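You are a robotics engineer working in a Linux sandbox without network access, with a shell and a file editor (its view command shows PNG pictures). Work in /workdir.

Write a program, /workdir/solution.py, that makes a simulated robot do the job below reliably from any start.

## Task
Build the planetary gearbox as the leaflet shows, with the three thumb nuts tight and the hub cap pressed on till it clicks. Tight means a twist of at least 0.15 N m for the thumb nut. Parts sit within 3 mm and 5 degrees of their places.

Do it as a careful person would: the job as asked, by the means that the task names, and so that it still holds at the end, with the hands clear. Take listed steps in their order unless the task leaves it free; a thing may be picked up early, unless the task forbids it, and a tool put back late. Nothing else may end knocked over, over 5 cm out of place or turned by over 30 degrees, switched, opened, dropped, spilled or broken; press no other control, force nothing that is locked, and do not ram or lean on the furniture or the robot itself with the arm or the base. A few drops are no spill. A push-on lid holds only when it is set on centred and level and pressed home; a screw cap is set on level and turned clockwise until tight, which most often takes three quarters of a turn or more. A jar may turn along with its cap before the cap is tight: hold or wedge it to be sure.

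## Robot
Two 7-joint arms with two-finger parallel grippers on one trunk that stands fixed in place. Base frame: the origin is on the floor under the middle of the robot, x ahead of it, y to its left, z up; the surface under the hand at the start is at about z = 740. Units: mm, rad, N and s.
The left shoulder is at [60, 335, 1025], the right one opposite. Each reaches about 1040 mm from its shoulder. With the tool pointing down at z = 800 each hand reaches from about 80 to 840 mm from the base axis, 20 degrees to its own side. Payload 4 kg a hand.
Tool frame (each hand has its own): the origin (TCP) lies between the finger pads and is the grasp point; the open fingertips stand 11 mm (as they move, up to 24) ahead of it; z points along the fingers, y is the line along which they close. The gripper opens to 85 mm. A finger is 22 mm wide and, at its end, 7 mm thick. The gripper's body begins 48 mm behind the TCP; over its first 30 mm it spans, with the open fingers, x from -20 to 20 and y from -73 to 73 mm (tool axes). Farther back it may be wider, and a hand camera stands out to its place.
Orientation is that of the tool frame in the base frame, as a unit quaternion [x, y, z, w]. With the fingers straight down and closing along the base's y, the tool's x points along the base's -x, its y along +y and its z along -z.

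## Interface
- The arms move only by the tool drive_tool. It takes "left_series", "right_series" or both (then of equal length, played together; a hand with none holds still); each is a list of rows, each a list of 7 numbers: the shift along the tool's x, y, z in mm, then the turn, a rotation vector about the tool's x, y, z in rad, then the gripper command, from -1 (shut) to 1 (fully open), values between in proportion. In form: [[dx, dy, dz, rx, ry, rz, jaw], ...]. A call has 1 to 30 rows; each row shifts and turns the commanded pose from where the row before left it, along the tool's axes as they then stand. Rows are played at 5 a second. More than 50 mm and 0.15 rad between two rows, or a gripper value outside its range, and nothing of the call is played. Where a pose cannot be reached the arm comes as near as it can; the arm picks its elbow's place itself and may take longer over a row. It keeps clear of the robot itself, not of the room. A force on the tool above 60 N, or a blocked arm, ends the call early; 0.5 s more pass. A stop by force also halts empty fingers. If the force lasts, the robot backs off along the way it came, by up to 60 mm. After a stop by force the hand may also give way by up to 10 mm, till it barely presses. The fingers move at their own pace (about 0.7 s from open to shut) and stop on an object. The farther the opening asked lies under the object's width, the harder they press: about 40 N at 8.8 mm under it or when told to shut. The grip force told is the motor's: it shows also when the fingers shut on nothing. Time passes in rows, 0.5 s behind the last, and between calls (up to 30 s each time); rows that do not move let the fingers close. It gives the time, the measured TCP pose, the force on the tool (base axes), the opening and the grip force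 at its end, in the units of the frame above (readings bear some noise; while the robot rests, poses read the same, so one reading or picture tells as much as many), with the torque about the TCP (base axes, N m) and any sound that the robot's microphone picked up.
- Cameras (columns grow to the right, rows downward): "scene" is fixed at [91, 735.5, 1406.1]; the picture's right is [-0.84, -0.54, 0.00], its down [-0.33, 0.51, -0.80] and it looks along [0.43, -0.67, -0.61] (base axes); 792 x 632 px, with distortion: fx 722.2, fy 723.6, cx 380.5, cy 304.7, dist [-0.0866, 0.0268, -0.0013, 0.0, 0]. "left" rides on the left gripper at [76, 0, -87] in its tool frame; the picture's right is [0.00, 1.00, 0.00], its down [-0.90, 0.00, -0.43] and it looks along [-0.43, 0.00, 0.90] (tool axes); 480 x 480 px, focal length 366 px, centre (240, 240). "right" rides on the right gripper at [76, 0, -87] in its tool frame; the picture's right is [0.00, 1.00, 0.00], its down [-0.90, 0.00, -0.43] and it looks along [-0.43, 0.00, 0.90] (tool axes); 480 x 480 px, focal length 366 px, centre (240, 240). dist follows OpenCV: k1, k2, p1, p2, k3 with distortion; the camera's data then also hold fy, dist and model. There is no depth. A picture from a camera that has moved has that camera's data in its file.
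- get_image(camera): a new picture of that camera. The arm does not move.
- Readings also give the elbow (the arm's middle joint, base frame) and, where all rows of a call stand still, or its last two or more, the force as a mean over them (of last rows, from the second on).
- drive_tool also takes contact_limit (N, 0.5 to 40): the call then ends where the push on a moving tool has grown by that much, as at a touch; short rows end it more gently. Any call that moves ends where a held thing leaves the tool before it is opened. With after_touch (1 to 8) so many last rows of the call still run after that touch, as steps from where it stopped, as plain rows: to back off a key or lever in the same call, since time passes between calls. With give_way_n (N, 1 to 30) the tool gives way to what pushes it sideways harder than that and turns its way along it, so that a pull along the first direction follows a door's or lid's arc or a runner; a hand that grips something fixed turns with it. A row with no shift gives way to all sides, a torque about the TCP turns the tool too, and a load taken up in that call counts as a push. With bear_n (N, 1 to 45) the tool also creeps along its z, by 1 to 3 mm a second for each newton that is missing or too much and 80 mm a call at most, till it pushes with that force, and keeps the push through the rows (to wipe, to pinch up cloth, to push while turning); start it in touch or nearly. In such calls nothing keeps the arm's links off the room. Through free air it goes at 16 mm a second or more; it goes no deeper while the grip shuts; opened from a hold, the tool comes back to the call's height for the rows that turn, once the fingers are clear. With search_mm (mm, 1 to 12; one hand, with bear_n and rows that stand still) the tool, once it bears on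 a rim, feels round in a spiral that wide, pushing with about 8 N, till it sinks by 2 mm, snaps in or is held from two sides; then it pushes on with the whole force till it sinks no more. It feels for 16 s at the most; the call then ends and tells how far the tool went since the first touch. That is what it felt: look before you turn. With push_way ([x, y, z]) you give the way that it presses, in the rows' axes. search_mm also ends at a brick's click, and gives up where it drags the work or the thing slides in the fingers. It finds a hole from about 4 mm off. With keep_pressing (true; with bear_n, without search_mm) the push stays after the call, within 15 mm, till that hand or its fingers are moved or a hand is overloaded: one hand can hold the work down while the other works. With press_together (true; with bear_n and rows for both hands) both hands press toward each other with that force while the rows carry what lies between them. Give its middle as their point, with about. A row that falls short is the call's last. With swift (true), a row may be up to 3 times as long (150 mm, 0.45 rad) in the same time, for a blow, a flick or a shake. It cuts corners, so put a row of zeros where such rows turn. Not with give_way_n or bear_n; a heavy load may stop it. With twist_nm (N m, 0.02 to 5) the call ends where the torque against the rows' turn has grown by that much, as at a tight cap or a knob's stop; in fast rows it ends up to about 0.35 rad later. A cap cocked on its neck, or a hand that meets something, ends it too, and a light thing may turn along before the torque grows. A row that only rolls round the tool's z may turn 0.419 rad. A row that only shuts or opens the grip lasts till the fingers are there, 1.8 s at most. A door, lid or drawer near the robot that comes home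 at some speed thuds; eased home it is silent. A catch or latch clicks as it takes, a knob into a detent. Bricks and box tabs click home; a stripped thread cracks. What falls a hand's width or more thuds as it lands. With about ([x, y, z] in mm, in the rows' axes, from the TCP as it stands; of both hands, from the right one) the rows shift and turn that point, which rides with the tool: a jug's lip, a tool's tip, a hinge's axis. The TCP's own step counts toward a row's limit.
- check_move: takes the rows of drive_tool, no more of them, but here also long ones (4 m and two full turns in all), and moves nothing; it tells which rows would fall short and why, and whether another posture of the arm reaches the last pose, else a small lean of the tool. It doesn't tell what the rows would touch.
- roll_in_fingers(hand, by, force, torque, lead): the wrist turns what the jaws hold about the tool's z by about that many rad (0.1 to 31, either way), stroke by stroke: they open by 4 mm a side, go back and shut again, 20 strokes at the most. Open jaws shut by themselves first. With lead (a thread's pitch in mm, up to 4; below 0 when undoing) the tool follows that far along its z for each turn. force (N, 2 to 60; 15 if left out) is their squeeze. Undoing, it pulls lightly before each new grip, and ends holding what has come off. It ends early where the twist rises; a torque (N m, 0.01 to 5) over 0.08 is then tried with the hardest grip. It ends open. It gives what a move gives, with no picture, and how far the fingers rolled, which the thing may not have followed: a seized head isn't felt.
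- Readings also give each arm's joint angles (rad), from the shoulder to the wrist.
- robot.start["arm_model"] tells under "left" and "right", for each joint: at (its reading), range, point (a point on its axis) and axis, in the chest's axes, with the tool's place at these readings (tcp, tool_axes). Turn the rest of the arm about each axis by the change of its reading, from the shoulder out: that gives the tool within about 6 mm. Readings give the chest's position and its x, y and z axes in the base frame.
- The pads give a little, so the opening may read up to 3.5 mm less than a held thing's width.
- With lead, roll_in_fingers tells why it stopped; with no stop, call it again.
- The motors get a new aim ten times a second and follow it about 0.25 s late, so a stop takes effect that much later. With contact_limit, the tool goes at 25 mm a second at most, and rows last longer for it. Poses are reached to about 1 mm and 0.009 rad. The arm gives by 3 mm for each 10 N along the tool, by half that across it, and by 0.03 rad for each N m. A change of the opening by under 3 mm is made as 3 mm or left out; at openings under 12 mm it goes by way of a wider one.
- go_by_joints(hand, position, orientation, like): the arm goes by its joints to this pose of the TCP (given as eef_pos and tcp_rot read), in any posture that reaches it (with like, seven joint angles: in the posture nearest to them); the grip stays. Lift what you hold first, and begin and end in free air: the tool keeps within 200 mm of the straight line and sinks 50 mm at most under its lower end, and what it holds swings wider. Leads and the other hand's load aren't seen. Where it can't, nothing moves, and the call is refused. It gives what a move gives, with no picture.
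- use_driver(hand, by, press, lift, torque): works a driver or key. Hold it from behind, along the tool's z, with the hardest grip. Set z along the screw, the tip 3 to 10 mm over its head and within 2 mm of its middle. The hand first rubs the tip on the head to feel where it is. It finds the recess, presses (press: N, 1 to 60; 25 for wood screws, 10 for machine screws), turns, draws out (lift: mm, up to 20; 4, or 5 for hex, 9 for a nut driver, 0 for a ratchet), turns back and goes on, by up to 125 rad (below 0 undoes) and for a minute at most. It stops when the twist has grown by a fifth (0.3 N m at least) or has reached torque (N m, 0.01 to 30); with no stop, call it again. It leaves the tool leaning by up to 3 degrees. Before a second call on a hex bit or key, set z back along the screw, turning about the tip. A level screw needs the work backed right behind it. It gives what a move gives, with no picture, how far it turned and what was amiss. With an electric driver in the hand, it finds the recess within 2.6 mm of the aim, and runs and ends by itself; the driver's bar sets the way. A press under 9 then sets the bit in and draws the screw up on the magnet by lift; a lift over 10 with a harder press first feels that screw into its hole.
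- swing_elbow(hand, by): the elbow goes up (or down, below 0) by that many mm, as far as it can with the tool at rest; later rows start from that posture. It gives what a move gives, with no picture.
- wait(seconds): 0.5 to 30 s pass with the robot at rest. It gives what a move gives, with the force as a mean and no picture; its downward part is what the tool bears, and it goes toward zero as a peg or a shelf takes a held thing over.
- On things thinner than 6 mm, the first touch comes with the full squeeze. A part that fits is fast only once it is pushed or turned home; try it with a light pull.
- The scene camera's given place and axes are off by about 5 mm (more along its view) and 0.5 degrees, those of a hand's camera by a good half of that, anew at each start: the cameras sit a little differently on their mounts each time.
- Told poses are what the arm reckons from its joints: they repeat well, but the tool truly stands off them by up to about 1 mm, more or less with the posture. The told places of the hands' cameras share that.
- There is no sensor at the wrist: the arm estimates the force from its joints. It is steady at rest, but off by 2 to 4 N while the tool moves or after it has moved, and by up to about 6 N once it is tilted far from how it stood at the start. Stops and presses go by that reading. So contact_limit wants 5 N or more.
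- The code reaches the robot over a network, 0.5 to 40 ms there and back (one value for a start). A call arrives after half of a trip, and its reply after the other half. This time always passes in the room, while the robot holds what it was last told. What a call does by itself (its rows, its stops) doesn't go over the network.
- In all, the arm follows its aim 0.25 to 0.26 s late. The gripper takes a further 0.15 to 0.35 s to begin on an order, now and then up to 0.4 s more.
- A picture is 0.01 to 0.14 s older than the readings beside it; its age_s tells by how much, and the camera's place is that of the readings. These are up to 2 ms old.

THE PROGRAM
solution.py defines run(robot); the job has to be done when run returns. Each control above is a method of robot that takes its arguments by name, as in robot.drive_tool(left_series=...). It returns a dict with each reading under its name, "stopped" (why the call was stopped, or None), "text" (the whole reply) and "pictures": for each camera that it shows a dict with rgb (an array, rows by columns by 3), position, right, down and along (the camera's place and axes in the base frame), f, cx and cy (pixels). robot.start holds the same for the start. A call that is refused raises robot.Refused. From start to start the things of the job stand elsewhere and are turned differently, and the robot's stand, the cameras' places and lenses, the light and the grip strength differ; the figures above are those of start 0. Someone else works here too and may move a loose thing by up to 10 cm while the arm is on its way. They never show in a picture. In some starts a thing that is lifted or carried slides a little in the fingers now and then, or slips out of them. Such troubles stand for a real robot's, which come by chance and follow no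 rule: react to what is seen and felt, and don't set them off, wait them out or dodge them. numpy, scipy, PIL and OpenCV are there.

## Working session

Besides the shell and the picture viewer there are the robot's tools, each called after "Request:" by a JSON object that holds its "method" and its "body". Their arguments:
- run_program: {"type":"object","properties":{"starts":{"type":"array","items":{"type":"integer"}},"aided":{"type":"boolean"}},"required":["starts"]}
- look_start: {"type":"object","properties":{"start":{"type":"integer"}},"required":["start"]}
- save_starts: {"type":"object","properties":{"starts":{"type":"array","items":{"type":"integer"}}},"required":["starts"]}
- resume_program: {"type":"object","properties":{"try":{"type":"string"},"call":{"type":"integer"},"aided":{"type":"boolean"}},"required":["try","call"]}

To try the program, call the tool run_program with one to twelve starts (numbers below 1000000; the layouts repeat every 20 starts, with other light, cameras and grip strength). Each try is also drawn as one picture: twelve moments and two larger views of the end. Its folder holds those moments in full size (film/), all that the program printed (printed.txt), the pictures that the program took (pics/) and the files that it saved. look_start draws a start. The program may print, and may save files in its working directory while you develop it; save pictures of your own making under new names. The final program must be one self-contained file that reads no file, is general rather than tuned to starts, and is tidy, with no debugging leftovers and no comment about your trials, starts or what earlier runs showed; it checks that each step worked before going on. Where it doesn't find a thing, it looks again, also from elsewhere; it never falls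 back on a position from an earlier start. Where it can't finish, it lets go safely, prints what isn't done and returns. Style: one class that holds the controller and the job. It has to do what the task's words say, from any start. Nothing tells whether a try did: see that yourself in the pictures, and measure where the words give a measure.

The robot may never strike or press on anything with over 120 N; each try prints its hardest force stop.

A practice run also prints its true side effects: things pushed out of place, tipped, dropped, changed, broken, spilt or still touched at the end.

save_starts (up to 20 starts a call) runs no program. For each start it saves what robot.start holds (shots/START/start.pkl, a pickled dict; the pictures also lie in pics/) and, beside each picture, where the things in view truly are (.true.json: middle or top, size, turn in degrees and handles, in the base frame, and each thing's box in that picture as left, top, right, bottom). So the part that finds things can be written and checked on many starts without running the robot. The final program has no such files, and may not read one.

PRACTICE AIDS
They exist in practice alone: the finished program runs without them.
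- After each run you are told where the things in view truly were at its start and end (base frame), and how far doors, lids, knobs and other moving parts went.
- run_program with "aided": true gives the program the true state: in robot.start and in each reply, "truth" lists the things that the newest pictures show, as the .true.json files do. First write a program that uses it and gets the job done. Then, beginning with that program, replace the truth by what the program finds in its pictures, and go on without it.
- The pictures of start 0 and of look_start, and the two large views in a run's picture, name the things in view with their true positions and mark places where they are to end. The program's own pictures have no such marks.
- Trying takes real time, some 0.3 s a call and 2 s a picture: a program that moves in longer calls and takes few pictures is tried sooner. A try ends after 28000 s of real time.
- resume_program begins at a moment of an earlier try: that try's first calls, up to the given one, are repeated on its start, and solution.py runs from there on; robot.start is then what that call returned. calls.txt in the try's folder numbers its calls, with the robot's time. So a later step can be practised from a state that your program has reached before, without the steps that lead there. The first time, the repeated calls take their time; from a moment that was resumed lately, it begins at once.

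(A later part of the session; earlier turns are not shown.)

```bash
cd /workdir; cat dev/c_fit.py dev/d_move.py
```

```text
    # ------------------------------------------------------------------ fitting shapes to pictures

    def make_view(self, hand, picture, tool, width):
        """A picture with the hand's state, its colour slopes and its hues."""
        rgb = cv2.GaussianBlur(picture["rgb"].astype(np.float32), (0, 0), 0.7)
        mixed = rgb @ np.float32([[1 / 3, 0.8, 0.4], [1 / 3, -0.8, 0.4], [1 / 3, 0, -0.8]])
        level = cv2.GaussianBlur(mixed[..., 0], (0, 0), 3)[..., None] + 40
        slopes = [cv2.Scharr(mixed, cv2.CV_32F, *way) / (32 * level) for way in ((1, 0), (0, 1))]
        logs = np.log(rgb + 6)
        return SimpleNamespace(
            hand=hand, tool=tool, width=width, focal=picture["f"], slopes=slopes, light=mixed[..., 0],
            centre=np.array([picture["cx"], picture["cy"]]) - 0.5, hue=logs[..., :2] - logs[..., 1:])

    def camera(self, view):
        return view.tool @ self.mount[view.hand]

    def project(self, view, points):
        camera = self.camera(view)
        local = (points - camera[:3, 3]) @ camera[:3, :3]
        return view.centre + view.focal * local[..., :2] / np.maximum(local[..., 2:], 1.0)

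    def ray(self, view, pixel):
        """The camera's place and the unit direction through a pixel."""
        camera = self.camera(view)
        way = camera[:3, :3] @ np.r_[(pixel - view.centre) / view.focal, 1]
        return camera[:3, 3], way / np.linalg.norm(way)

    def on_level(self, view, pixel, z):
        eye, way = self.ray(view, pixel)
        return eye + way * (z - eye[2]) / way[2]

    @staticmethod
    def tip(width):
        """How far the fingertips stand ahead of the TCP at this opening."""
        return float(np.interp(width, *FINGER_REACH))

    def finger_boxes(self, width):
        """Low and high corners of boxes round the finger on the tool's +y side."""
        tip, half = self.tip(width), width / 2
        return [((-11, half, tip - 38), (11, half + 7, tip)),
                ((-9, half + 7, tip - 38), (9, half + 13, tip - 7)),
                ((-19, max(half - 6, 0), -80), (19, max(half + 30, 45), tip - 36))]

    def behind_fingers(self, view, points, margin):
        to_tool = np.linalg.inv(view.tool)
        eye = self.mount[view.hand][:3, 3]
        way = self.carry(to_tool, points) - eye + 1e-9
        hidden = np.zeros(len(points), bool)
        for low, high in self.finger_boxes(view.width):
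            for side in ((1, 1, 1), (1, -1, 1)):
                a = ((np.array(low) - margin) * side - eye) / way
                b = ((np.array(high) + margin) * side - eye) / way
                hidden |= np.minimum(a, b).max(1) < np.minimum(np.maximum(a, b).min(1), 1)
        return hidden

    @staticmethod
    def behind_solids(model, points, eye):
        """Which points a shape hides from the eye, all in the shape's frame."""
        way = eye - points
        way = way / np.linalg.norm(way, axis=1, keepdims=True) + 1e-9
        hidden = np.zeros(len(points), bool)
        flat = (way[:, :2] ** 2).sum(1)
        for solid, outer, inner in model.tables:
            offset = points[:, :2] - (solid.x, solid.y)
            nearest = -(offset * way[:, :2]).sum(1) / flat
            half = np.sqrt(np.maximum(nearest ** 2 - ((offset ** 2).sum(1) - outer.max() ** 2) / flat, 0))
            levels = (np.array([[solid.foot + 0.1], [solid.top - 0.1]]) - points[:, 2]) / way[:, 2]
            first = np.maximum(np.maximum(levels.min(0), nearest - half), 0.4)
            last = np.minimum(levels.max(0), nearest + half)
            k = np.flatnonzero((last > first) & ~hidden)
            at = first[k, None] + (last - first)[k, None] * np.linspace(0, 1, 7)
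            x, y = offset[k, :1] + way[k, :1] * at, offset[k, 1:] + way[k, 1:2] * at
            radius, degree = np.hypot(x, y), (np.degrees(np.arctan2(y, x)) + 180.5).astype(int)
            hidden[k] = ((radius < outer[degree] - 0.12) & (radius > inner[degree] + 0.12)).any(1)
        return hidden

    def visible_edges(self, model, pose, view, others):
        """Edge points and directions, in the shape's frame, that this view should show."""
        eye = self.camera(view)[:3, 3]
        own_eye = self.carry(np.linalg.inv(pose), eye)
        points, ways = [model.points], [model.ways]
        for solid, outer, _ in model.tables:
            to_eye = own_eye[:2] - (solid.x, solid.y)
            radius = np.percentile(outer, 85)
            if "s" in solid.edges and np.linalg.norm(to_eye) > 1.5 * radius:
                z = np.arange(solid.foot + 0.5, solid.top, model.shape.gap)
                for side in (-1, 1):
                    angle = np.arctan2(to_eye[1], to_eye[0]) + side * np.arccos(radius / np.linalg.norm(to_eye))
                    foot = (solid.x + radius * np.cos(angle), solid.y + radius * np.sin(angle), 0)
                    points.append(foot + np.outer(z, UP))
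                    ways.append(np.tile(UP, (len(z), 1)))
        points, ways = np.vstack(points), np.vstack(ways)
        world = self.carry(pose, points)
        pixels = self.project(view, world)
        seen = ((pixels > 4) & (pixels < 2 * view.centre - 4)).all(1)
        seen &= ~self.behind_solids(model, points, own_eye) & ~self.behind_fingers(view, world, 0.5)
        for name, at in others:
            back = np.linalg.inv(at)
            seen &= ~self.behind_solids(self.models[name], self.carry(back, world), self.carry(back, eye))
        return points[seen], ways[seen]

    def match_edges(self, view, points, ways, reach):
        """For each edge point the way across the edge in the picture, how many pixels that way
        the picture's edge lies, and how well that is supported (0 to 1)."""
        pixels = self.project(view, points)
        along = self.project(view, points + 0.1 * ways) - pixels
        along /= np.linalg.norm(along, axis=1, keepdims=True) + 1e-9
        across = along[:, ::-1] * (1, -1)
        step = 0.5 if reach < 3 else 1.0
        offsets = np.arange(-round(2 * reach / step) - 1, round(2 * reach / step) + 2) * step
        grid = (pixels[:, None] + across[:, None] * offsets[:, None]).astype(np.float32)
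        dx, dy = (cv2.remap(slope, grid, None, cv2.INTER_CUBIC) for slope in view.slopes)
        nx, ny = across[:, None, :1].astype(np.float32), across[:, None, 1:].astype(np.float32)
        slope = np.sqrt(((dx * nx + dy * ny) ** 2).sum(2))
        askew = np.sqrt(((dy * nx - dx * ny) ** 2).sum(2))[:, 1:-1]
        before, peak, after = slope[:, :-2], slope[:, 1:-1], slope[:, 2:]
        found = offsets[1:-1] + step * 0.5 * (after - before) / np.maximum(2 * peak - before - after, 1e-6)
        strength = np.maximum(peak - askew, 0) * ((peak >= before) & (peak > after))
        support = strength / (strength + FAINT_EDGE) * np.exp(-0.5 * (found / reach) ** 2)
        best = np.arange(len(pixels)), support.argmax(1)
        return pixels, across, np.where(support[best] > 0, found[best], 0), support[best]

    def fit(self, name, pose, views, slack, reaches=(5, 3, 2, 1.5, 1, 1), others=(), frame=None):
        """Moves a shape till its edges lie on those of the pictures.

        slack is how far the given pose may be off: three shifts and three turns, in the axes of
        frame. Returns the pose, the mean support of its edges and the number of edge points.
        """
        model, start = self.models[name], pose
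        axes = np.eye(3) if frame is None else frame[:3, :3]
        stiffness = np.diag(1 / np.square(slack))
        support = np.zeros(0)
        for turn, reach in enumerate(tuple(reaches) + (1,)):
            if turn % 2 == 0:
                edges = [(view, *self.visible_edges(model, pose, view, others)) for view in views]
            middle = self.carry(pose, model.middle)
            rows, misses, supports = [], [], []
            for view, points, ways in edges:
                if len(points):
                    world, camera = self.carry(pose, points), self.camera(view)
                    pixels, across, miss, weight = self.match_edges(view, world, ways @ pose[:3, :3].T, reach)
                    lean = ((pixels - view.centre) * across).sum(1) / view.focal
                    depth = (world - camera[:3, 3]) @ camera[:3, 2]
                    pull = np.c_[across, -lean] @ camera[:3, :3].T * (view.focal / depth)[:, None]
                    rows.append(np.c_[pull @ axes, np.cross(world - middle, pull) @ axes])
                    misses.append(miss)
                    supports.append(weight)
            if not rows:
                return Fit(start, 0.0, 0)
            rows, misses, support = np.vstack(rows), np.concatenate(misses), np.concatenate(supports)
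            if turn == len(reaches):
                break
            gone = np.r_[(middle - self.carry(start, model.middle)) @ axes, self.rotvec(pose @ np.linalg.inv(start)) @ axes]
            weighted = rows.T * support / (reach + 1) ** 2
            change = np.linalg.solve(weighted @ rows + stiffness, weighted @ misses - stiffness @ gone)
            pose = self.pose(middle + axes @ change[:3], axes @ change[3:]) @ self.pose(-middle) @ pose
        return Fit(pose, float(support.mean()), len(support))


    # ------------------------------------------------------------------ moving

    def tool(self, hand):
        return self.pose(self.reading[hand + "_eef_pos"], Rotation.from_quat(self.reading[hand + "_tcp_rot"]).as_matrix())

    def width(self, hand):
        return self.reading[hand + "_width"]

    def upright(self, hand, position, turn=0.0):
        """The tool pointing down, turned by so much from the wrist's usual place."""
        return self.pose(position) @ self.spin(SIDE[hand] * np.pi / 2 + turn) @ DOWN

    def wrist_turn(self, hand, tools):
        """The tool's rotation vector from the wrist's usual place."""
        return self.rotvec(tools @ self.upright(hand, (0, 0, 0)).T)

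    def strain(self, hand, tools):
        """How hard each pose is for the arm: near 0 when easy, 10 at the end of its reach."""
        wrist = tools[..., :3, 3] - WRIST_BEHIND_TCP * tools[..., :3, 2] - np.array(SHOULDER) * (1, SIDE[hand], 1)
        far, heading = np.linalg.norm(wrist, axis=-1), np.arctan2(wrist[..., 1], wrist[..., 0])
        slope = np.arcsin(wrist[..., 2] / far) - np.arccos(np.clip((far ** 2 + FOREARM ** 2 - UPPER_ARM ** 2) / (2 * far * FOREARM), -1, 1))
        forearm = np.stack([np.cos(slope) * np.cos(heading), np.cos(slope) * np.sin(heading), np.sin(slope)], -1)
        bend = np.arccos((forearm * tools[..., :3, 2]).sum(-1))
        turn, across = self.wrist_turn(hand, tools)[..., 2], -SIDE[hand] * tools[..., 1, 3]
        limits = [(far - 695) / 35, (280 - far) / 36, (bend - 1.7) / 0.28, (0.6 - bend) / 0.4,
                  (-0.9 - SIDE[hand] * (turn - heading)) / 0.5, (np.abs(turn) - 2.0) / 0.9, (across - 80) / 160, 0 * far]
        return 10 * np.max(limits, axis=0) ** 3 + 0.15 * np.abs(turn) + across.clip(-100) / 200 + 0.5

    def path(self, hand, start, goal, step):
        """Poses on the straight way to the goal, turning through the wrist's usual place."""
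        turns = self.wrist_turn(hand, np.array([start, goal]))
        shift = goal[:3, 3] - start[:3, 3]
        count = max(1, int(np.ceil(max(np.linalg.norm(shift) / step, np.linalg.norm(turns[1] - turns[0]) / 0.145))))
        usual = self.upright(hand, (0, 0, 0))
        return [self.pose(start[:3, 3] + shift * s, turns[0] + (turns[1] - turns[0]) * s) @ usual
                for s in np.arange(1, count + 1) / count]

    def rows(self, hand, poses):
        jaw = float(np.clip(self.opening[hand] / 42.5 - 1, -1, 1))
        steps = [np.linalg.inv(a) @ b for a, b in zip([self.aim[hand]] + poses, poses)]
        return [[*map(float, s[:3, 3]), *map(float, self.rotvec(s)), jaw] for s in steps]

    def move(self, hand, *goals, step=45.0, opening=None, rest=0, **options):
        """Drives through the goals in straight lines. Returns why it stopped early, or None."""
        if opening is not None:
            self.opening[hand] = opening
        poses = [self.aim[hand]]
        for goal in goals:
            poses += self.path(hand, poses[-1], goal, step)
        poses = poses[1:] + [poses[-1]] * rest
        for first in range(0, len(poses), 30):
            part = poses[first:first + 30]
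            self.reading = self.robot.drive_tool(**{hand + "_series": self.rows(hand, part)}, **options)
            stopped, there = self.reading["stopped"], self.tool(hand)
            off = (there - part[-1])[:3, 3]
            if options and (stopped or "bear_n" in options):
                self.aim[hand] = self.pose(there[:3, 2] * (off @ there[:3, 2])) @ part[-1]
            elif stopped or self.apart(there, part[-1]) > 7:
                self.aim[hand], stopped = there, stopped or "the pose was not reached"
            else:
                self.aim[hand] = part[-1]
            self.check_hold(hand)
            if stopped:
                return stopped
        return None

    def steer(self, hand, goal, within=0.35, **options):
        """Drives to the goal in free air and takes out what the readings say is left."""
        stopped = self.move(hand, goal, rest=1, **options)
        for _ in range(3):
            off = np.linalg.inv(goal) @ self.tool(hand)
            if stopped or np.linalg.norm(off[:2, 3]) < within:
                break
            self.aim[hand] = self.aim[hand] @ self.pose(0.7 * off[:3, 3], 0.7 * self.rotvec(off))
            stopped = self.move(hand, goal, rest=1)
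        return stopped

    def lifted(self, tool, height):
        return self.pose((0, 0, height)) @ tool

    def backed(self, tool, distance):
        return tool @ self.pose((0, 0, -distance))

    def overhead(self, hand, tool):
        """The pose at or above this one in which the hand and its load clear the things on the table."""
        points = self.hand_points(0, 0)
        if self.held and self.held.hand == hand:
            points = np.vstack([points, self.carry(self.held.pose, np.vstack(self.models[self.held.name].hulls))])
        tallest = max([TABLE + 52] + [TABLE + pose[2, 3] + self.models[name].height for name, pose in self.built])
        return self.lifted(tool, max(tallest + 12 - self.carry(tool, points)[:, 2].min(), 0))

    def travel(self, hand, goal, **options):
        """Goes to the goal by way of a safe height. Returns why it could not, or None."""
        ends = (self.aim[hand], goal)
        ways = [high for high, low in zip((self.overhead(hand, end) for end in ends), ends) if high[2, 3] > low[2, 3] + 1]
        return self.move(hand, *ways, goal, **options)

    def set_posture(self, hand):
        """Brings the arm to its resting place by its joints, with the elbow up."""
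        self.move(hand, self.lifted(self.aim[hand], max(930 - self.aim[hand][2, 3], 0)))
        spot, side = self.upright(hand, (400, SIDE[hand] * 390, 1000)), SIDE[hand]
        self.reading = self.robot.go_by_joints(
            hand=hand, position=spot[:3, 3].tolist(), orientation=Rotation.from_matrix(spot[:3, :3]).as_quat().tolist(),
            like=[-0.16, 0.0, 0.0, 1.9, 0.0, 1.25, 1.73])
        self.aim[hand] = self.tool(hand)

    def park(self, hand):
        spot = self.upright(hand, (400, SIDE[hand] * 390, 1000))
        if np.linalg.norm(self.aim[hand][:3, 3] - spot[:3, 3]) > 10 and self.travel(hand, spot, opening=85):
            self.set_posture(hand)

    def reach(self, hand, goal, **options):
        """Travels to the goal, from a fresh posture if need be. Returns whether it got there."""
        self.park(OTHER[hand])
        step = 30 if self.held else 45
        if not self.travel(hand, goal, step=step, rest=1, **options):
            return True
        self.set_posture(hand)
        return not self.travel(hand, goal, step=step, rest=1, **options)

    def look(self, hand):
        """Takes a picture with the hand at rest in free air."""
        picture = self.robot.get_image(camera=hand)["pictures"][hand]
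        axes = Rotation.from_matrix(np.array([picture["right"], picture["down"], picture["along"]]).T).as_matrix()
        tool = self.pose(self.reading[hand + "_eef_pos"], axes @ self.nominal_mount[:3, :3].T)
        return self.make_view(hand, picture, tool, self.width(hand))

    def look_at(self, hand, place, offset, turn=0.0):
        """Takes a picture with the place at this offset from the TCP, in the tool's axes."""
        tool = self.upright(hand, place, turn) @ self.pose(-np.array(offset))
        points = self.carry(tool, self.hand_points(0, 85))
        self.reach(hand, self.lifted(tool, max((self.ground[self.cells(points)] + 20 - points[:, 2]).max(), 0)), opening=85)
        return self.look(hand)
```

```bash
cd /workdir; cat dev/e_survey.py dev/f_room.py
```

```text
    # ------------------------------------------------------------------ finding things

    def mask(self, view, colour):
        """The pixels of one of the parts' colours, judged against the colour of the wood."""
        red, yellow = np.moveaxis(view.hue - self.wood[view.hand], 2, 0)
        found = {"orange": (red > 0.36) & (red > 0.65 * yellow),
                 "yellow": yellow - np.maximum(red, 0) > 0.36,
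                 "teal": (red < -0.45) & (yellow > red + 0.3),
                 "blue": (yellow < -0.42) & (yellow <= red + 0.3)}
        coloured = np.any(list(found.values()), axis=0)
        found["grey"] = (red + yellow < -0.2) & ~coloured
        found["wood"] = ~(coloured | found["grey"])
        return found[colour].astype(np.uint8)

    def finger_mask(self, view, margin=2.0):
        mask = np.zeros(view.light.shape, np.uint8)
        for low, high in self.finger_boxes(view.width):
            corners = np.array(np.meshgrid(*zip(np.array(low) - margin, np.array(high) + margin))).reshape(3, -1).T
            for side in ((1, 1, 1), (1, -1, 1)):
                pixels = self.project(view, self.carry(view.tool, corners * side))
                cv2.fillConvexPoly(mask, cv2.convexHull(pixels.round().astype(np.int32)), 1)
        return mask

    def blobs(self, view, colour, level=BOARD_TOP + 7):
        """Patches of a colour: their place, area in mm², outline and looks."""
        hidden = self.finger_mask(view)
        mask = self.mask(view, colour) & (1 - (hidden | self.gearbox_mask(view, colour)))
        mask = cv2.morphologyEx(mask, cv2.MORPH_CLOSE, np.ones((3, 3), np.uint8))
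        mask = cv2.morphologyEx(mask, cv2.MORPH_OPEN, np.ones((3, 3), np.uint8))
        wood = self.mask(view, "wood")
        cv2.rectangle(hidden, (0, 0), hidden.shape[::-1], 1, 3)
        found = []
        for outline in cv2.findContours(mask, cv2.RETR_EXTERNAL, cv2.CHAIN_APPROX_SIMPLE)[0]:
            filled = cv2.drawContours(np.zeros_like(mask), [outline], -1, 1, -1)
            moments = cv2.moments(filled, True)
            if moments["m00"] < 12:
                continue
            pixel = np.array([moments["m10"], moments["m01"]]) / moments["m00"]
            place, camera = self.on_level(view, pixel, level), self.camera(view)
            around = cv2.dilate(filled, np.ones((11, 11), np.uint8)) > filled
            light = view.light[filled > 0] / np.median(view.light[around])
            found.append(SimpleNamespace(
                colour=colour, place=place, pixel=pixel, filled=filled,
                area=moments["m00"] * ((place - camera[:3, 3]) @ camera[:3, 2] / view.focal) ** 2,
                whole=not hidden[around].any(), on_wood=wood[around].mean(),
                bright=np.percentile(light, 80), dark=(light < 0.55).mean()))
        return found

    def gearbox_mask(self, view, colour="grey"):
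        """The pixels where the plate and the parts on it may show this colour."""
        mask = np.zeros(view.light.shape, np.uint8)
        for name, pose in self.gearbox():
            if colour in ("grey", SHAPES[name].colour):
                mask |= self.outline_of(name, pose, view, mask.shape)
        return cv2.dilate(mask, np.ones((7, 7), np.uint8))

    def gearbox(self):
        """The plate and the parts on it, with their poses."""
        return [] if self.plate is None else [(name, self.plate @ pose) for name, pose in [("plate", np.eye(4))] + self.built]

    def top_view(self, views, colour):
        """A map of the table: the share of the views of each cell that show this colour there."""
        places = self.cell_places(TABLE + 7)
        shown, seen = np.zeros(MAP_SIZE), np.zeros(MAP_SIZE)
        for view in views:
            grid = self.project(view, places).astype(np.float32)
            clear = 1 - self.finger_mask(view, 5)
            seen += cv2.remap(clear, grid, None, cv2.INTER_NEAREST)
            shown += cv2.remap(self.mask(view, colour) & clear, grid, None, cv2.INTER_NEAREST)
        return (shown / np.maximum(seen, 1)).astype(np.float32)

    def from_above(self, hand, x, ys):
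        """Pictures of this hand's half of the table, from which it also learns the colour of the wood."""
        views = [self.look_at(hand, (x, SIDE[hand] * y, 1065), (0, 0, 0)) for y in ys]
        self.wood[hand] = np.median(np.vstack([v.hue[(v.light > 50) & (v.hue.sum(2) > 0.15)] for v in views]), axis=0)
        return views

    def survey(self, hand, ahead=0.0):
        """Notes anew what lies on this hand's half of the table."""
        x, y = self.plate[0, 3] - 70 + ahead, SIDE[hand] * self.plate[1, 3]
        views = self.from_above(hand, min(x, 590), (y - 60, y + 100, y + 260, y + 400))
        self.sightings = [s for s in self.sightings if s.hand != hand] + self.note_sightings(views)
        self.chart_clutter(views, np.array([x, SIDE[hand] * (y + 250)]), np.array([330, 380]))
        return views

    def note_sightings(self, views):
        """Lists the patches that may be parts, each from the view that shows it best."""
        found = []
        for view in views:
            for colour in TALLEST:
                for blob in self.blobs(view, colour):
                    if blob.on_wood > 0.4 or self.from_plate(blob.place) < 15:
                        slant = np.linalg.norm(blob.place[:2] - self.camera(view)[:2, 3])
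                        found.append((slant + 1000 * (not blob.whole), len(found), blob))
        kept = []
        for _, _, blob in sorted(found):
            if all(other.colour != blob.colour or np.linalg.norm(other.place - blob.place) > 5 + 0.55 * other.area ** 0.5
                   for other in kept):
                blob.filled, blob.hand, blob.not_a = None, views[0].hand, set()
                kept.append(blob)
        return kept

    def find_plate(self, views):
        """The plate's rough pose: a grey square with wood all round it."""
        grey = self.top_view(views, "grey")
        radius = np.hypot(*np.mgrid[-62:63, -62:63]) * MAP_CELL
        inside, outside = radius < 76, (radius > 110) & (radius < 124)
        score = cv2.filter2D(grey, -1, inside / inside.sum() - 1.5 * outside / outside.sum())
        middle = np.array(np.unravel_index(score.argmax(), MAP_SIZE)) * MAP_CELL + MAP_CORNER
        view = min(views, key=lambda v: np.linalg.norm(self.project(v, np.r_[middle, TABLE]) - v.centre + (0, 70)))
        fits = [self.fit("plate", self.pose((*middle, TABLE), (0, 0, angle)), [view], (9, 9, 3, 0.005, 0.005, 0.15),
                         (9, 6, 4, 3, 2, 1.5, 1, 1)) for angle in np.radians(np.arange(0, 90, 10))]
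        return max(fits, key=lambda f: f.support)

    def find_board(self, side, views):
        """A parts board, first by the pattern of its pegs and then by its edges."""
        spots = np.array([b.place[:2] for b in self.sightings if b.area < 3000])
        pegs = np.array(FIXTURES[side], float)
        guesses = []
        for angle in np.radians(np.arange(0, 360, 2.5)):
            turned = pegs @ self.spin(angle)[:2, :2].T
            middles = (spots[:, None] - turned).reshape(-1, 2)
            gaps = np.linalg.norm((middles[:, None] + turned)[:, :, None] - spots, axis=3).min(2)
            votes = np.exp(-0.5 * (gaps / 6) ** 2).sum(1)
            guesses.append((-votes.max(), angle, *middles[votes.argmax()]))
        fits = [self.fit("board", self.pose((x, y, TABLE), (0, 0, angle)), views, (6, 6, 0.1, 1e-4, 1e-4, 0.04),
                         (5, 4, 3, 2, 2, 1.5)) for _, angle, x, y in sorted(guesses)[:6]]
        return max(fits, key=lambda f: f.support)

    def plate_in(self, view, guess):
        """The plate's pose in one close view, trying each way that its pins may point."""
        guess = self.fit("plate", guess, [view], (7, 7, 6, 0.008, 0.008, 0.05), (12, 9, 6, 4, 3, 2)).pose
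        fits = [self.fit("plate", guess @ self.spin(k * np.pi / 2), [view], (3, 3, 3, 0.01, 0.01, 0.02), (2, 1.5, 1, 1, 1))
                for k in range(4)]
        return max(fits, key=lambda f: f.support)

    def solve_mount(self, hand, views, fits):
        """Works out how the camera sits on its hand, and where the plate is, from its views."""
        marks = np.array([(*p, 8) for p in SCREWS] + [(*p, 30) for p in PINS])
        seen = [self.project(view, self.carry(fit.pose, marks)) for view, fit in zip(views, fits)]
        first = self.pose((*fits[0].pose[:2, 3], TABLE), (0, 0, self.yaw(fits[0].pose)))

        def unpack(x):
            self.mount[hand] = self.nominal_mount @ self.pose(x[:3], x[3:6] / 100)
            return first @ self.pose(x[6:9], x[9:] / 100)

        def misses(x):
            points = self.carry(unpack(x), marks)
            pixels = np.concatenate([(self.project(view, points) - target).ravel() for view, target in zip(views, seen)])
            return np.r_[pixels / 0.5, x / (3, 3, 3, 0.5, 0.5, 0.5, 50, 50, 0.2, 0.15, 0.15, 50)]

        return unpack(least_squares(misses, np.zeros(12)).x)

    def calibrate(self, hand):
        middle, side = self.plate[:3, 3], SIDE[hand]
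        views, fits = [], []
        for turn, offset in ((-1.2, (-30, 0, 180)), (-1.2, (5, 0, 95)), (0, (5, 0, 95)), (1.4, (5, 0, 95))):
            view = self.look_at(hand, middle, offset, side * turn)
            fit = self.plate_in(view, fits[-1].pose if fits else self.plate)
            if fit.support > 0.4:
                views.append(view)
                fits.append(fit)
        if len(views) < 3:
            raise Unfinished("the plate could not be measured")
        self.plate = self.solve_mount(hand, views, fits)
        return views

    def outline_of(self, name, pose, view, shape, corner=(0, 0)):
        """The pixels that a part covers, in a window of that shape with that corner."""
        mask = np.zeros(shape, np.uint8)
        for hull in self.models[name].hulls:
            pixels = self.project(view, self.carry(pose, hull)) - corner
            cv2.fillConvexPoly(mask, cv2.convexHull((pixels * 8).astype(np.int32)), 1, cv2.LINE_8, 3)
        return mask

    def meet(self, views, pixels):
        """The point nearest to the rays through one pixel of each view."""
        rays = [self.ray(view, pixel) for view, pixel in zip(views, pixels)]
        across = [np.eye(3) - np.outer(way, way) for _, way in rays]
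        return np.linalg.solve(sum(across), sum(a @ eye for a, (eye, _) in zip(across, rays)))

    def attitudes(self, name):
        """Rotations that cover the ways in which a part may lie, the level ones first."""
        tilts = [0] if name in TWO_FACED else [0, 180]
        if name not in ("ring", "spider"):
            tilts += range(18, 91 if name in TWO_FACED else 163, 18)
        return [self.pose(turn=np.radians(tilt) * np.array([np.cos(a), np.sin(a), 0]))
                for tilt in tilts
                for a in np.linspace(0, 2 * np.pi, max(1, round(18 * np.sin(np.radians(tilt)))), endpoint=False)]

    def recognise(self, name, views, blobs):
        """The pose of a part from its patch in two or more views, however it lies."""
        model = self.models[name]
        middle = self.meet(views, [blob.pixel for blob in blobs])
        windows = []
        for view, blob in zip(views, blobs):
            x, y, w, h = cv2.boundingRect(blob.filled)
            windows.append((view, np.pad(blob.filled[y:y + h, x:x + w], 25), np.array([x - 25, y - 25])))

        def overlap(pose):
            masks = [(self.outline_of(name, pose, view, patch.shape, corner), patch) for view, patch, corner in windows]
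            return sum((a & b).sum() for a, b in masks) / sum((a | b).sum() for a, b in masks)

        def centred(attitude):
            pose = self.pose(middle) @ attitude @ self.pose(-model.middle)
            moments = [(cv2.moments(self.outline_of(name, pose, view, patch.shape, corner), True), corner)
                       for view, patch, corner in windows]
            pixels = [np.array([m["m10"], m["m01"]]) / max(m["m00"], 1) + corner for m, corner in moments]
            return self.pose(middle - self.meet(views, pixels)) @ pose

        def merit(fit):
            return (fit.support - 0.2) * fit.count ** 0.5 * (0.5 + overlap(fit.pose))

        def best_fit(poses, slack):
            fits = [self.fit(name, pose @ phase, views, slack, (4, 3, 2, 1.5)) for pose in poses for phase in phases]
            return max((self.fit(name, fit.pose, views, slack, (2, 1.5, 1, 1, 1, 1)) for fit in sorted(fits, key=merit)[-5:]), key=merit)

        fold = model.shape.fold
        phases = [self.spin(a) for a in np.linspace(0, 2 * np.pi / max(fold, 1), {0: 1, 3: 12, 6: 6}.get(fold, 3), endpoint=False)]
        poses = [centred(attitude) for attitude in self.attitudes(name)]
        level = [pose for pose in poses if abs(pose[2, 2]) > 0.999]
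        level += [self.pose((*middle[:2], z)) for z in (TABLE, BOARD_TOP)]
        leaning = sorted((pose for pose in poses if abs(pose[2, 2]) < 0.999), key=overlap, reverse=True)
        best = best_fit(level, (4, 4, 4, 1e-3, 1e-3, 0.2))
        free = best_fit([best.pose] + leaning[:6 if fold else 16], (4, 4, 4, 0.2, 0.2, 0.2))
        if abs(free.pose[2, 2]) < np.cos(LEVEL) and merit(free) > 1.05 * merit(best):
            best = free
        if name in TWO_FACED and best.pose[2, 2] < 0:
            best = best._replace(pose=best.pose @ self.pose((0, 0, model.height), (0, np.pi, 0)))
        return best, overlap(best.pose)

    def may_be(self, name, blob):
        """Whether a patch has the colour and the size of this part."""
        least, _, most = AREAS[name]
        return blob.colour == SHAPES[name].colour and least * blob.whole < blob.area < most

    def inspect(self, name, place):
        """Looks closely at a place from two sides. Returns the part if it is there."""
        hand = min(SIDE, key=lambda h: self.strain(h, self.upright(h, place + 110 * UP)))
        offsets = ((30, -35, 170), (-25, 35, 170)) if name == "ring" else ((55, -30, 95), (0, 35, 95))
        views, blobs = [], []
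        for offset in offsets:
            views.append(self.look_at(hand, place, offset))
            found = [b for b in self.blobs(views[-1], SHAPES[name].colour) if self.may_be(name, b)]
            blobs.append(min(found, key=lambda b: np.linalg.norm(b.place - place), default=None))
            if blobs[-1] is None or np.linalg.norm(blobs[-1].place - place) > 30:
                return None
        fit, overlap = self.recognise(name, views, blobs)
        if fit.support < 0.43 or overlap < 0.5:
            return None
        part = SimpleNamespace(name=name, pose=fit.pose, support=fit.support)
        self.chart_clutter(views, place, 90, part)
        return part

    def locate(self, name):
        """Finds a loose part of this kind, and looks over the table again where it is not as noted."""
        def doubt(blob):
            unlike = {"spacer": blob.bright < 0.9, "cap": blob.bright < 0.9, "bearing": blob.dark < 0.1}.get(name, 0)
            return abs(np.log(blob.area / AREAS[name][1])) + unlike + (not blob.whole) + 2 * (blob.hand != first)

        first = "left" if name in ("bearing", "sun", "planet", "spacer") else "right"
        for hand, ahead in ((None, 0), (first, 0), (OTHER[first], 0), (first, -110), (OTHER[first], -110), (first, 90), (OTHER[first], 90)):
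            if hand:
                self.survey(hand, ahead)
            for blob in sorted((b for b in self.sightings if self.may_be(name, b)), key=doubt):
                if name not in blob.not_a and self.ground[self.cells(blob.place)] < BOARD_TOP + 5:
                    part = self.inspect(name, blob.place)
                    near = [b for b in self.sightings if b.colour == blob.colour and np.linalg.norm(b.place - blob.place) < 15]
                    for other in near:
                        other.not_a |= set(SHAPES) if part else {name}
                    if part:
                        return part
        raise Unfinished(f"no {name} was found")

    # ------------------------------------------------------------------ keeping clear of things

    @staticmethod
    def cells(points):
        index = ((points[..., :2] - MAP_CORNER) / MAP_CELL + 0.5).astype(int)
        return index[..., 0].clip(0, MAP_SIZE[0] - 1), index[..., 1].clip(0, MAP_SIZE[1] - 1)

    @staticmethod
    def cell_places(z):
        places = np.dstack(np.meshgrid(*map(np.arange, MAP_SIZE), indexing="ij")) * MAP_CELL + MAP_CORNER
        return np.dstack([places, np.full(MAP_SIZE, z)])

    def from_plate(self, points):
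        """How far outside the plate's square these points lie."""
        return np.abs(self.carry(np.linalg.inv(self.plate), points)[..., :2]).max(-1) - 78

    def chart_ground(self, views):
        """Maps the heights of the boards, of the gearbox and of the leaflet that leans behind it."""
        places = self.cell_places(TABLE)
        outside = self.from_plate(places)
        wood = self.top_view(views, "wood")
        self.top_of_table = cv2.morphologyEx((wood > 0.5).astype(np.uint8), cv2.MORPH_CLOSE, np.ones((35, 35), np.uint8)) > 0
        off_boards = np.min([(np.abs(self.carry(np.linalg.inv(board), places)[..., :2]) - (145, 135)).max(2) for board in self.boards], axis=0)
        behind = ((wood < 0.7) & (places[..., 0] > self.plate[0, 3] + 60) & (outside > 10) & (off_boards > 45)).astype(np.uint8)
        behind = np.maximum.accumulate(cv2.morphologyEx(behind, cv2.MORPH_OPEN, np.ones((3, 3), np.uint8)))
        behind = cv2.morphologyEx(behind, cv2.MORPH_CLOSE, np.ones((1, 61), np.uint8))
        self.ground = TABLE + 2 * MAP_CELL * cv2.distanceTransform(behind, cv2.DIST_L2, 3)
        self.ground[off_boards < 0] = BOARD_TOP

    def heights(self):
        """The map of all that stands on the table."""
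        heights = np.maximum(self.ground, self.clutter)
        for name, pose in self.gearbox():
            for solid in SHAPES[name].solids:
                rims = [np.c_[xy + (solid.x, solid.y), np.full(len(xy), solid.top)] for xy in map(self.polygon, (solid.outer, solid.inner))]
                cells = [np.transpose(self.cells(self.carry(pose, rim))[::-1]).astype(np.int32) for rim in rims]
                heights = np.maximum(heights, cv2.fillPoly(np.zeros_like(heights), cells, pose[2, 3] + solid.top))
        return heights

    def chart_clutter(self, views, middle, span, part=None):
        """Maps how high the loose things round a place may stand, as far as all views agree."""
        places = self.cell_places(TABLE)
        region = (np.abs(places[..., :2] - middle[:2]) < span).all(2)
        levels = np.arange(3, 61, 3.0)
        points = places[region] + levels[:, None, None] * UP
        seen, filled = np.zeros(points.shape[:2], int), np.ones(points.shape[:2], bool)
        for view in views:
            tallest = np.max([self.mask(view, colour) * height for colour, height in TALLEST.items()], axis=0)
            known = self.finger_mask(view) | self.gearbox_mask(view)
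            if part:
                known |= cv2.dilate(self.outline_of(part.name, part.pose, view, known.shape), np.ones((7, 7), np.uint8))
            tallest = np.pad(np.where(known, -1.0, cv2.medianBlur(tallest, 3)), 1, constant_values=-1)
            column, row = np.moveaxis((self.project(view, points) + 1.5).astype(int).clip(0, len(tallest) - 1), 2, 0)
            found = tallest[row, column]
            seen += found >= 0
            filled &= (found < 0) | (found >= levels[:, None])
        heights = TABLE + ((filled & (seen > 1)) * (levels[:, None] + 2)).max(0)
        self.clutter[region] = np.where((seen > 1).any(0) | bool(part), heights, self.clutter[region])

    def hand_points(self, closed, opening):
        """Points in the tool's frame all over the hand, as its fingers go from one opening to the other."""
        def grid(low, high, gaps):
            lines = [np.linspace(a, b, int(np.ceil((b - a) / gap)) + 1) for a, b, gap in zip(low, high, gaps)]
            return np.array(np.meshgrid(*lines)).reshape(3, -1).T

        fingers = []
        for (low, near), (far, high), gaps in zip(self.finger_boxes(closed), self.finger_boxes(opening),
                                                  ((4, 4, 13), (9, 7, 16), (10, 11, 15))):
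            fingers.append(grid(low, (*high[:2], near[2]), gaps))
        fingers = np.vstack(fingers)
        return np.vstack([fingers, fingers * (1, -1, 1)] + [grid(*box, (15, 15, 40)) for box in HAND_BODY])

    def crowding(self, tools, points):
        """How badly the hand meets things in each of these poses: 0 with room to spare, 10 where it dips 2.5 mm into one."""
        points = np.einsum("nij,mj->nmi", tools[:, :3, :3].astype(np.float32), points.astype(np.float32)) + tools[:, None, :3, 3]
        heights, cells = self.heights(), self.cells(points)
        cost = np.zeros(len(tools))
        for margin, weight, deepest in ((0, 4, 10), (1, 1.5, 3), (2, 0.5, 3), (4, 0.15, 3), (7, 0.05, 3)):
            near = cv2.dilate(heights, cv2.getStructuringElement(cv2.MORPH_ELLIPSE, (2 * margin + 1,) * 2))
            cost += weight * (near[cells] + 1 - points[..., 2]).max(1).clip(0, deepest)
        return cost

    def free_spots(self, radius):
        """Places on the table or a board with level room round them, and how much room."""
        heights = self.heights()
        places = self.cell_places(TABLE)
        places[..., 2] = self.ground
        bare = (heights <= self.ground + 1) & self.top_of_table
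        room = np.max([cv2.distanceTransform((bare & (self.ground == level)).astype(np.uint8), cv2.DIST_L2, 3)
                       for level in (TABLE, BOARD_TOP)], axis=0)[::8, ::8] * MAP_CELL
        return places[::8, ::8][room > radius], room[room > radius]
```

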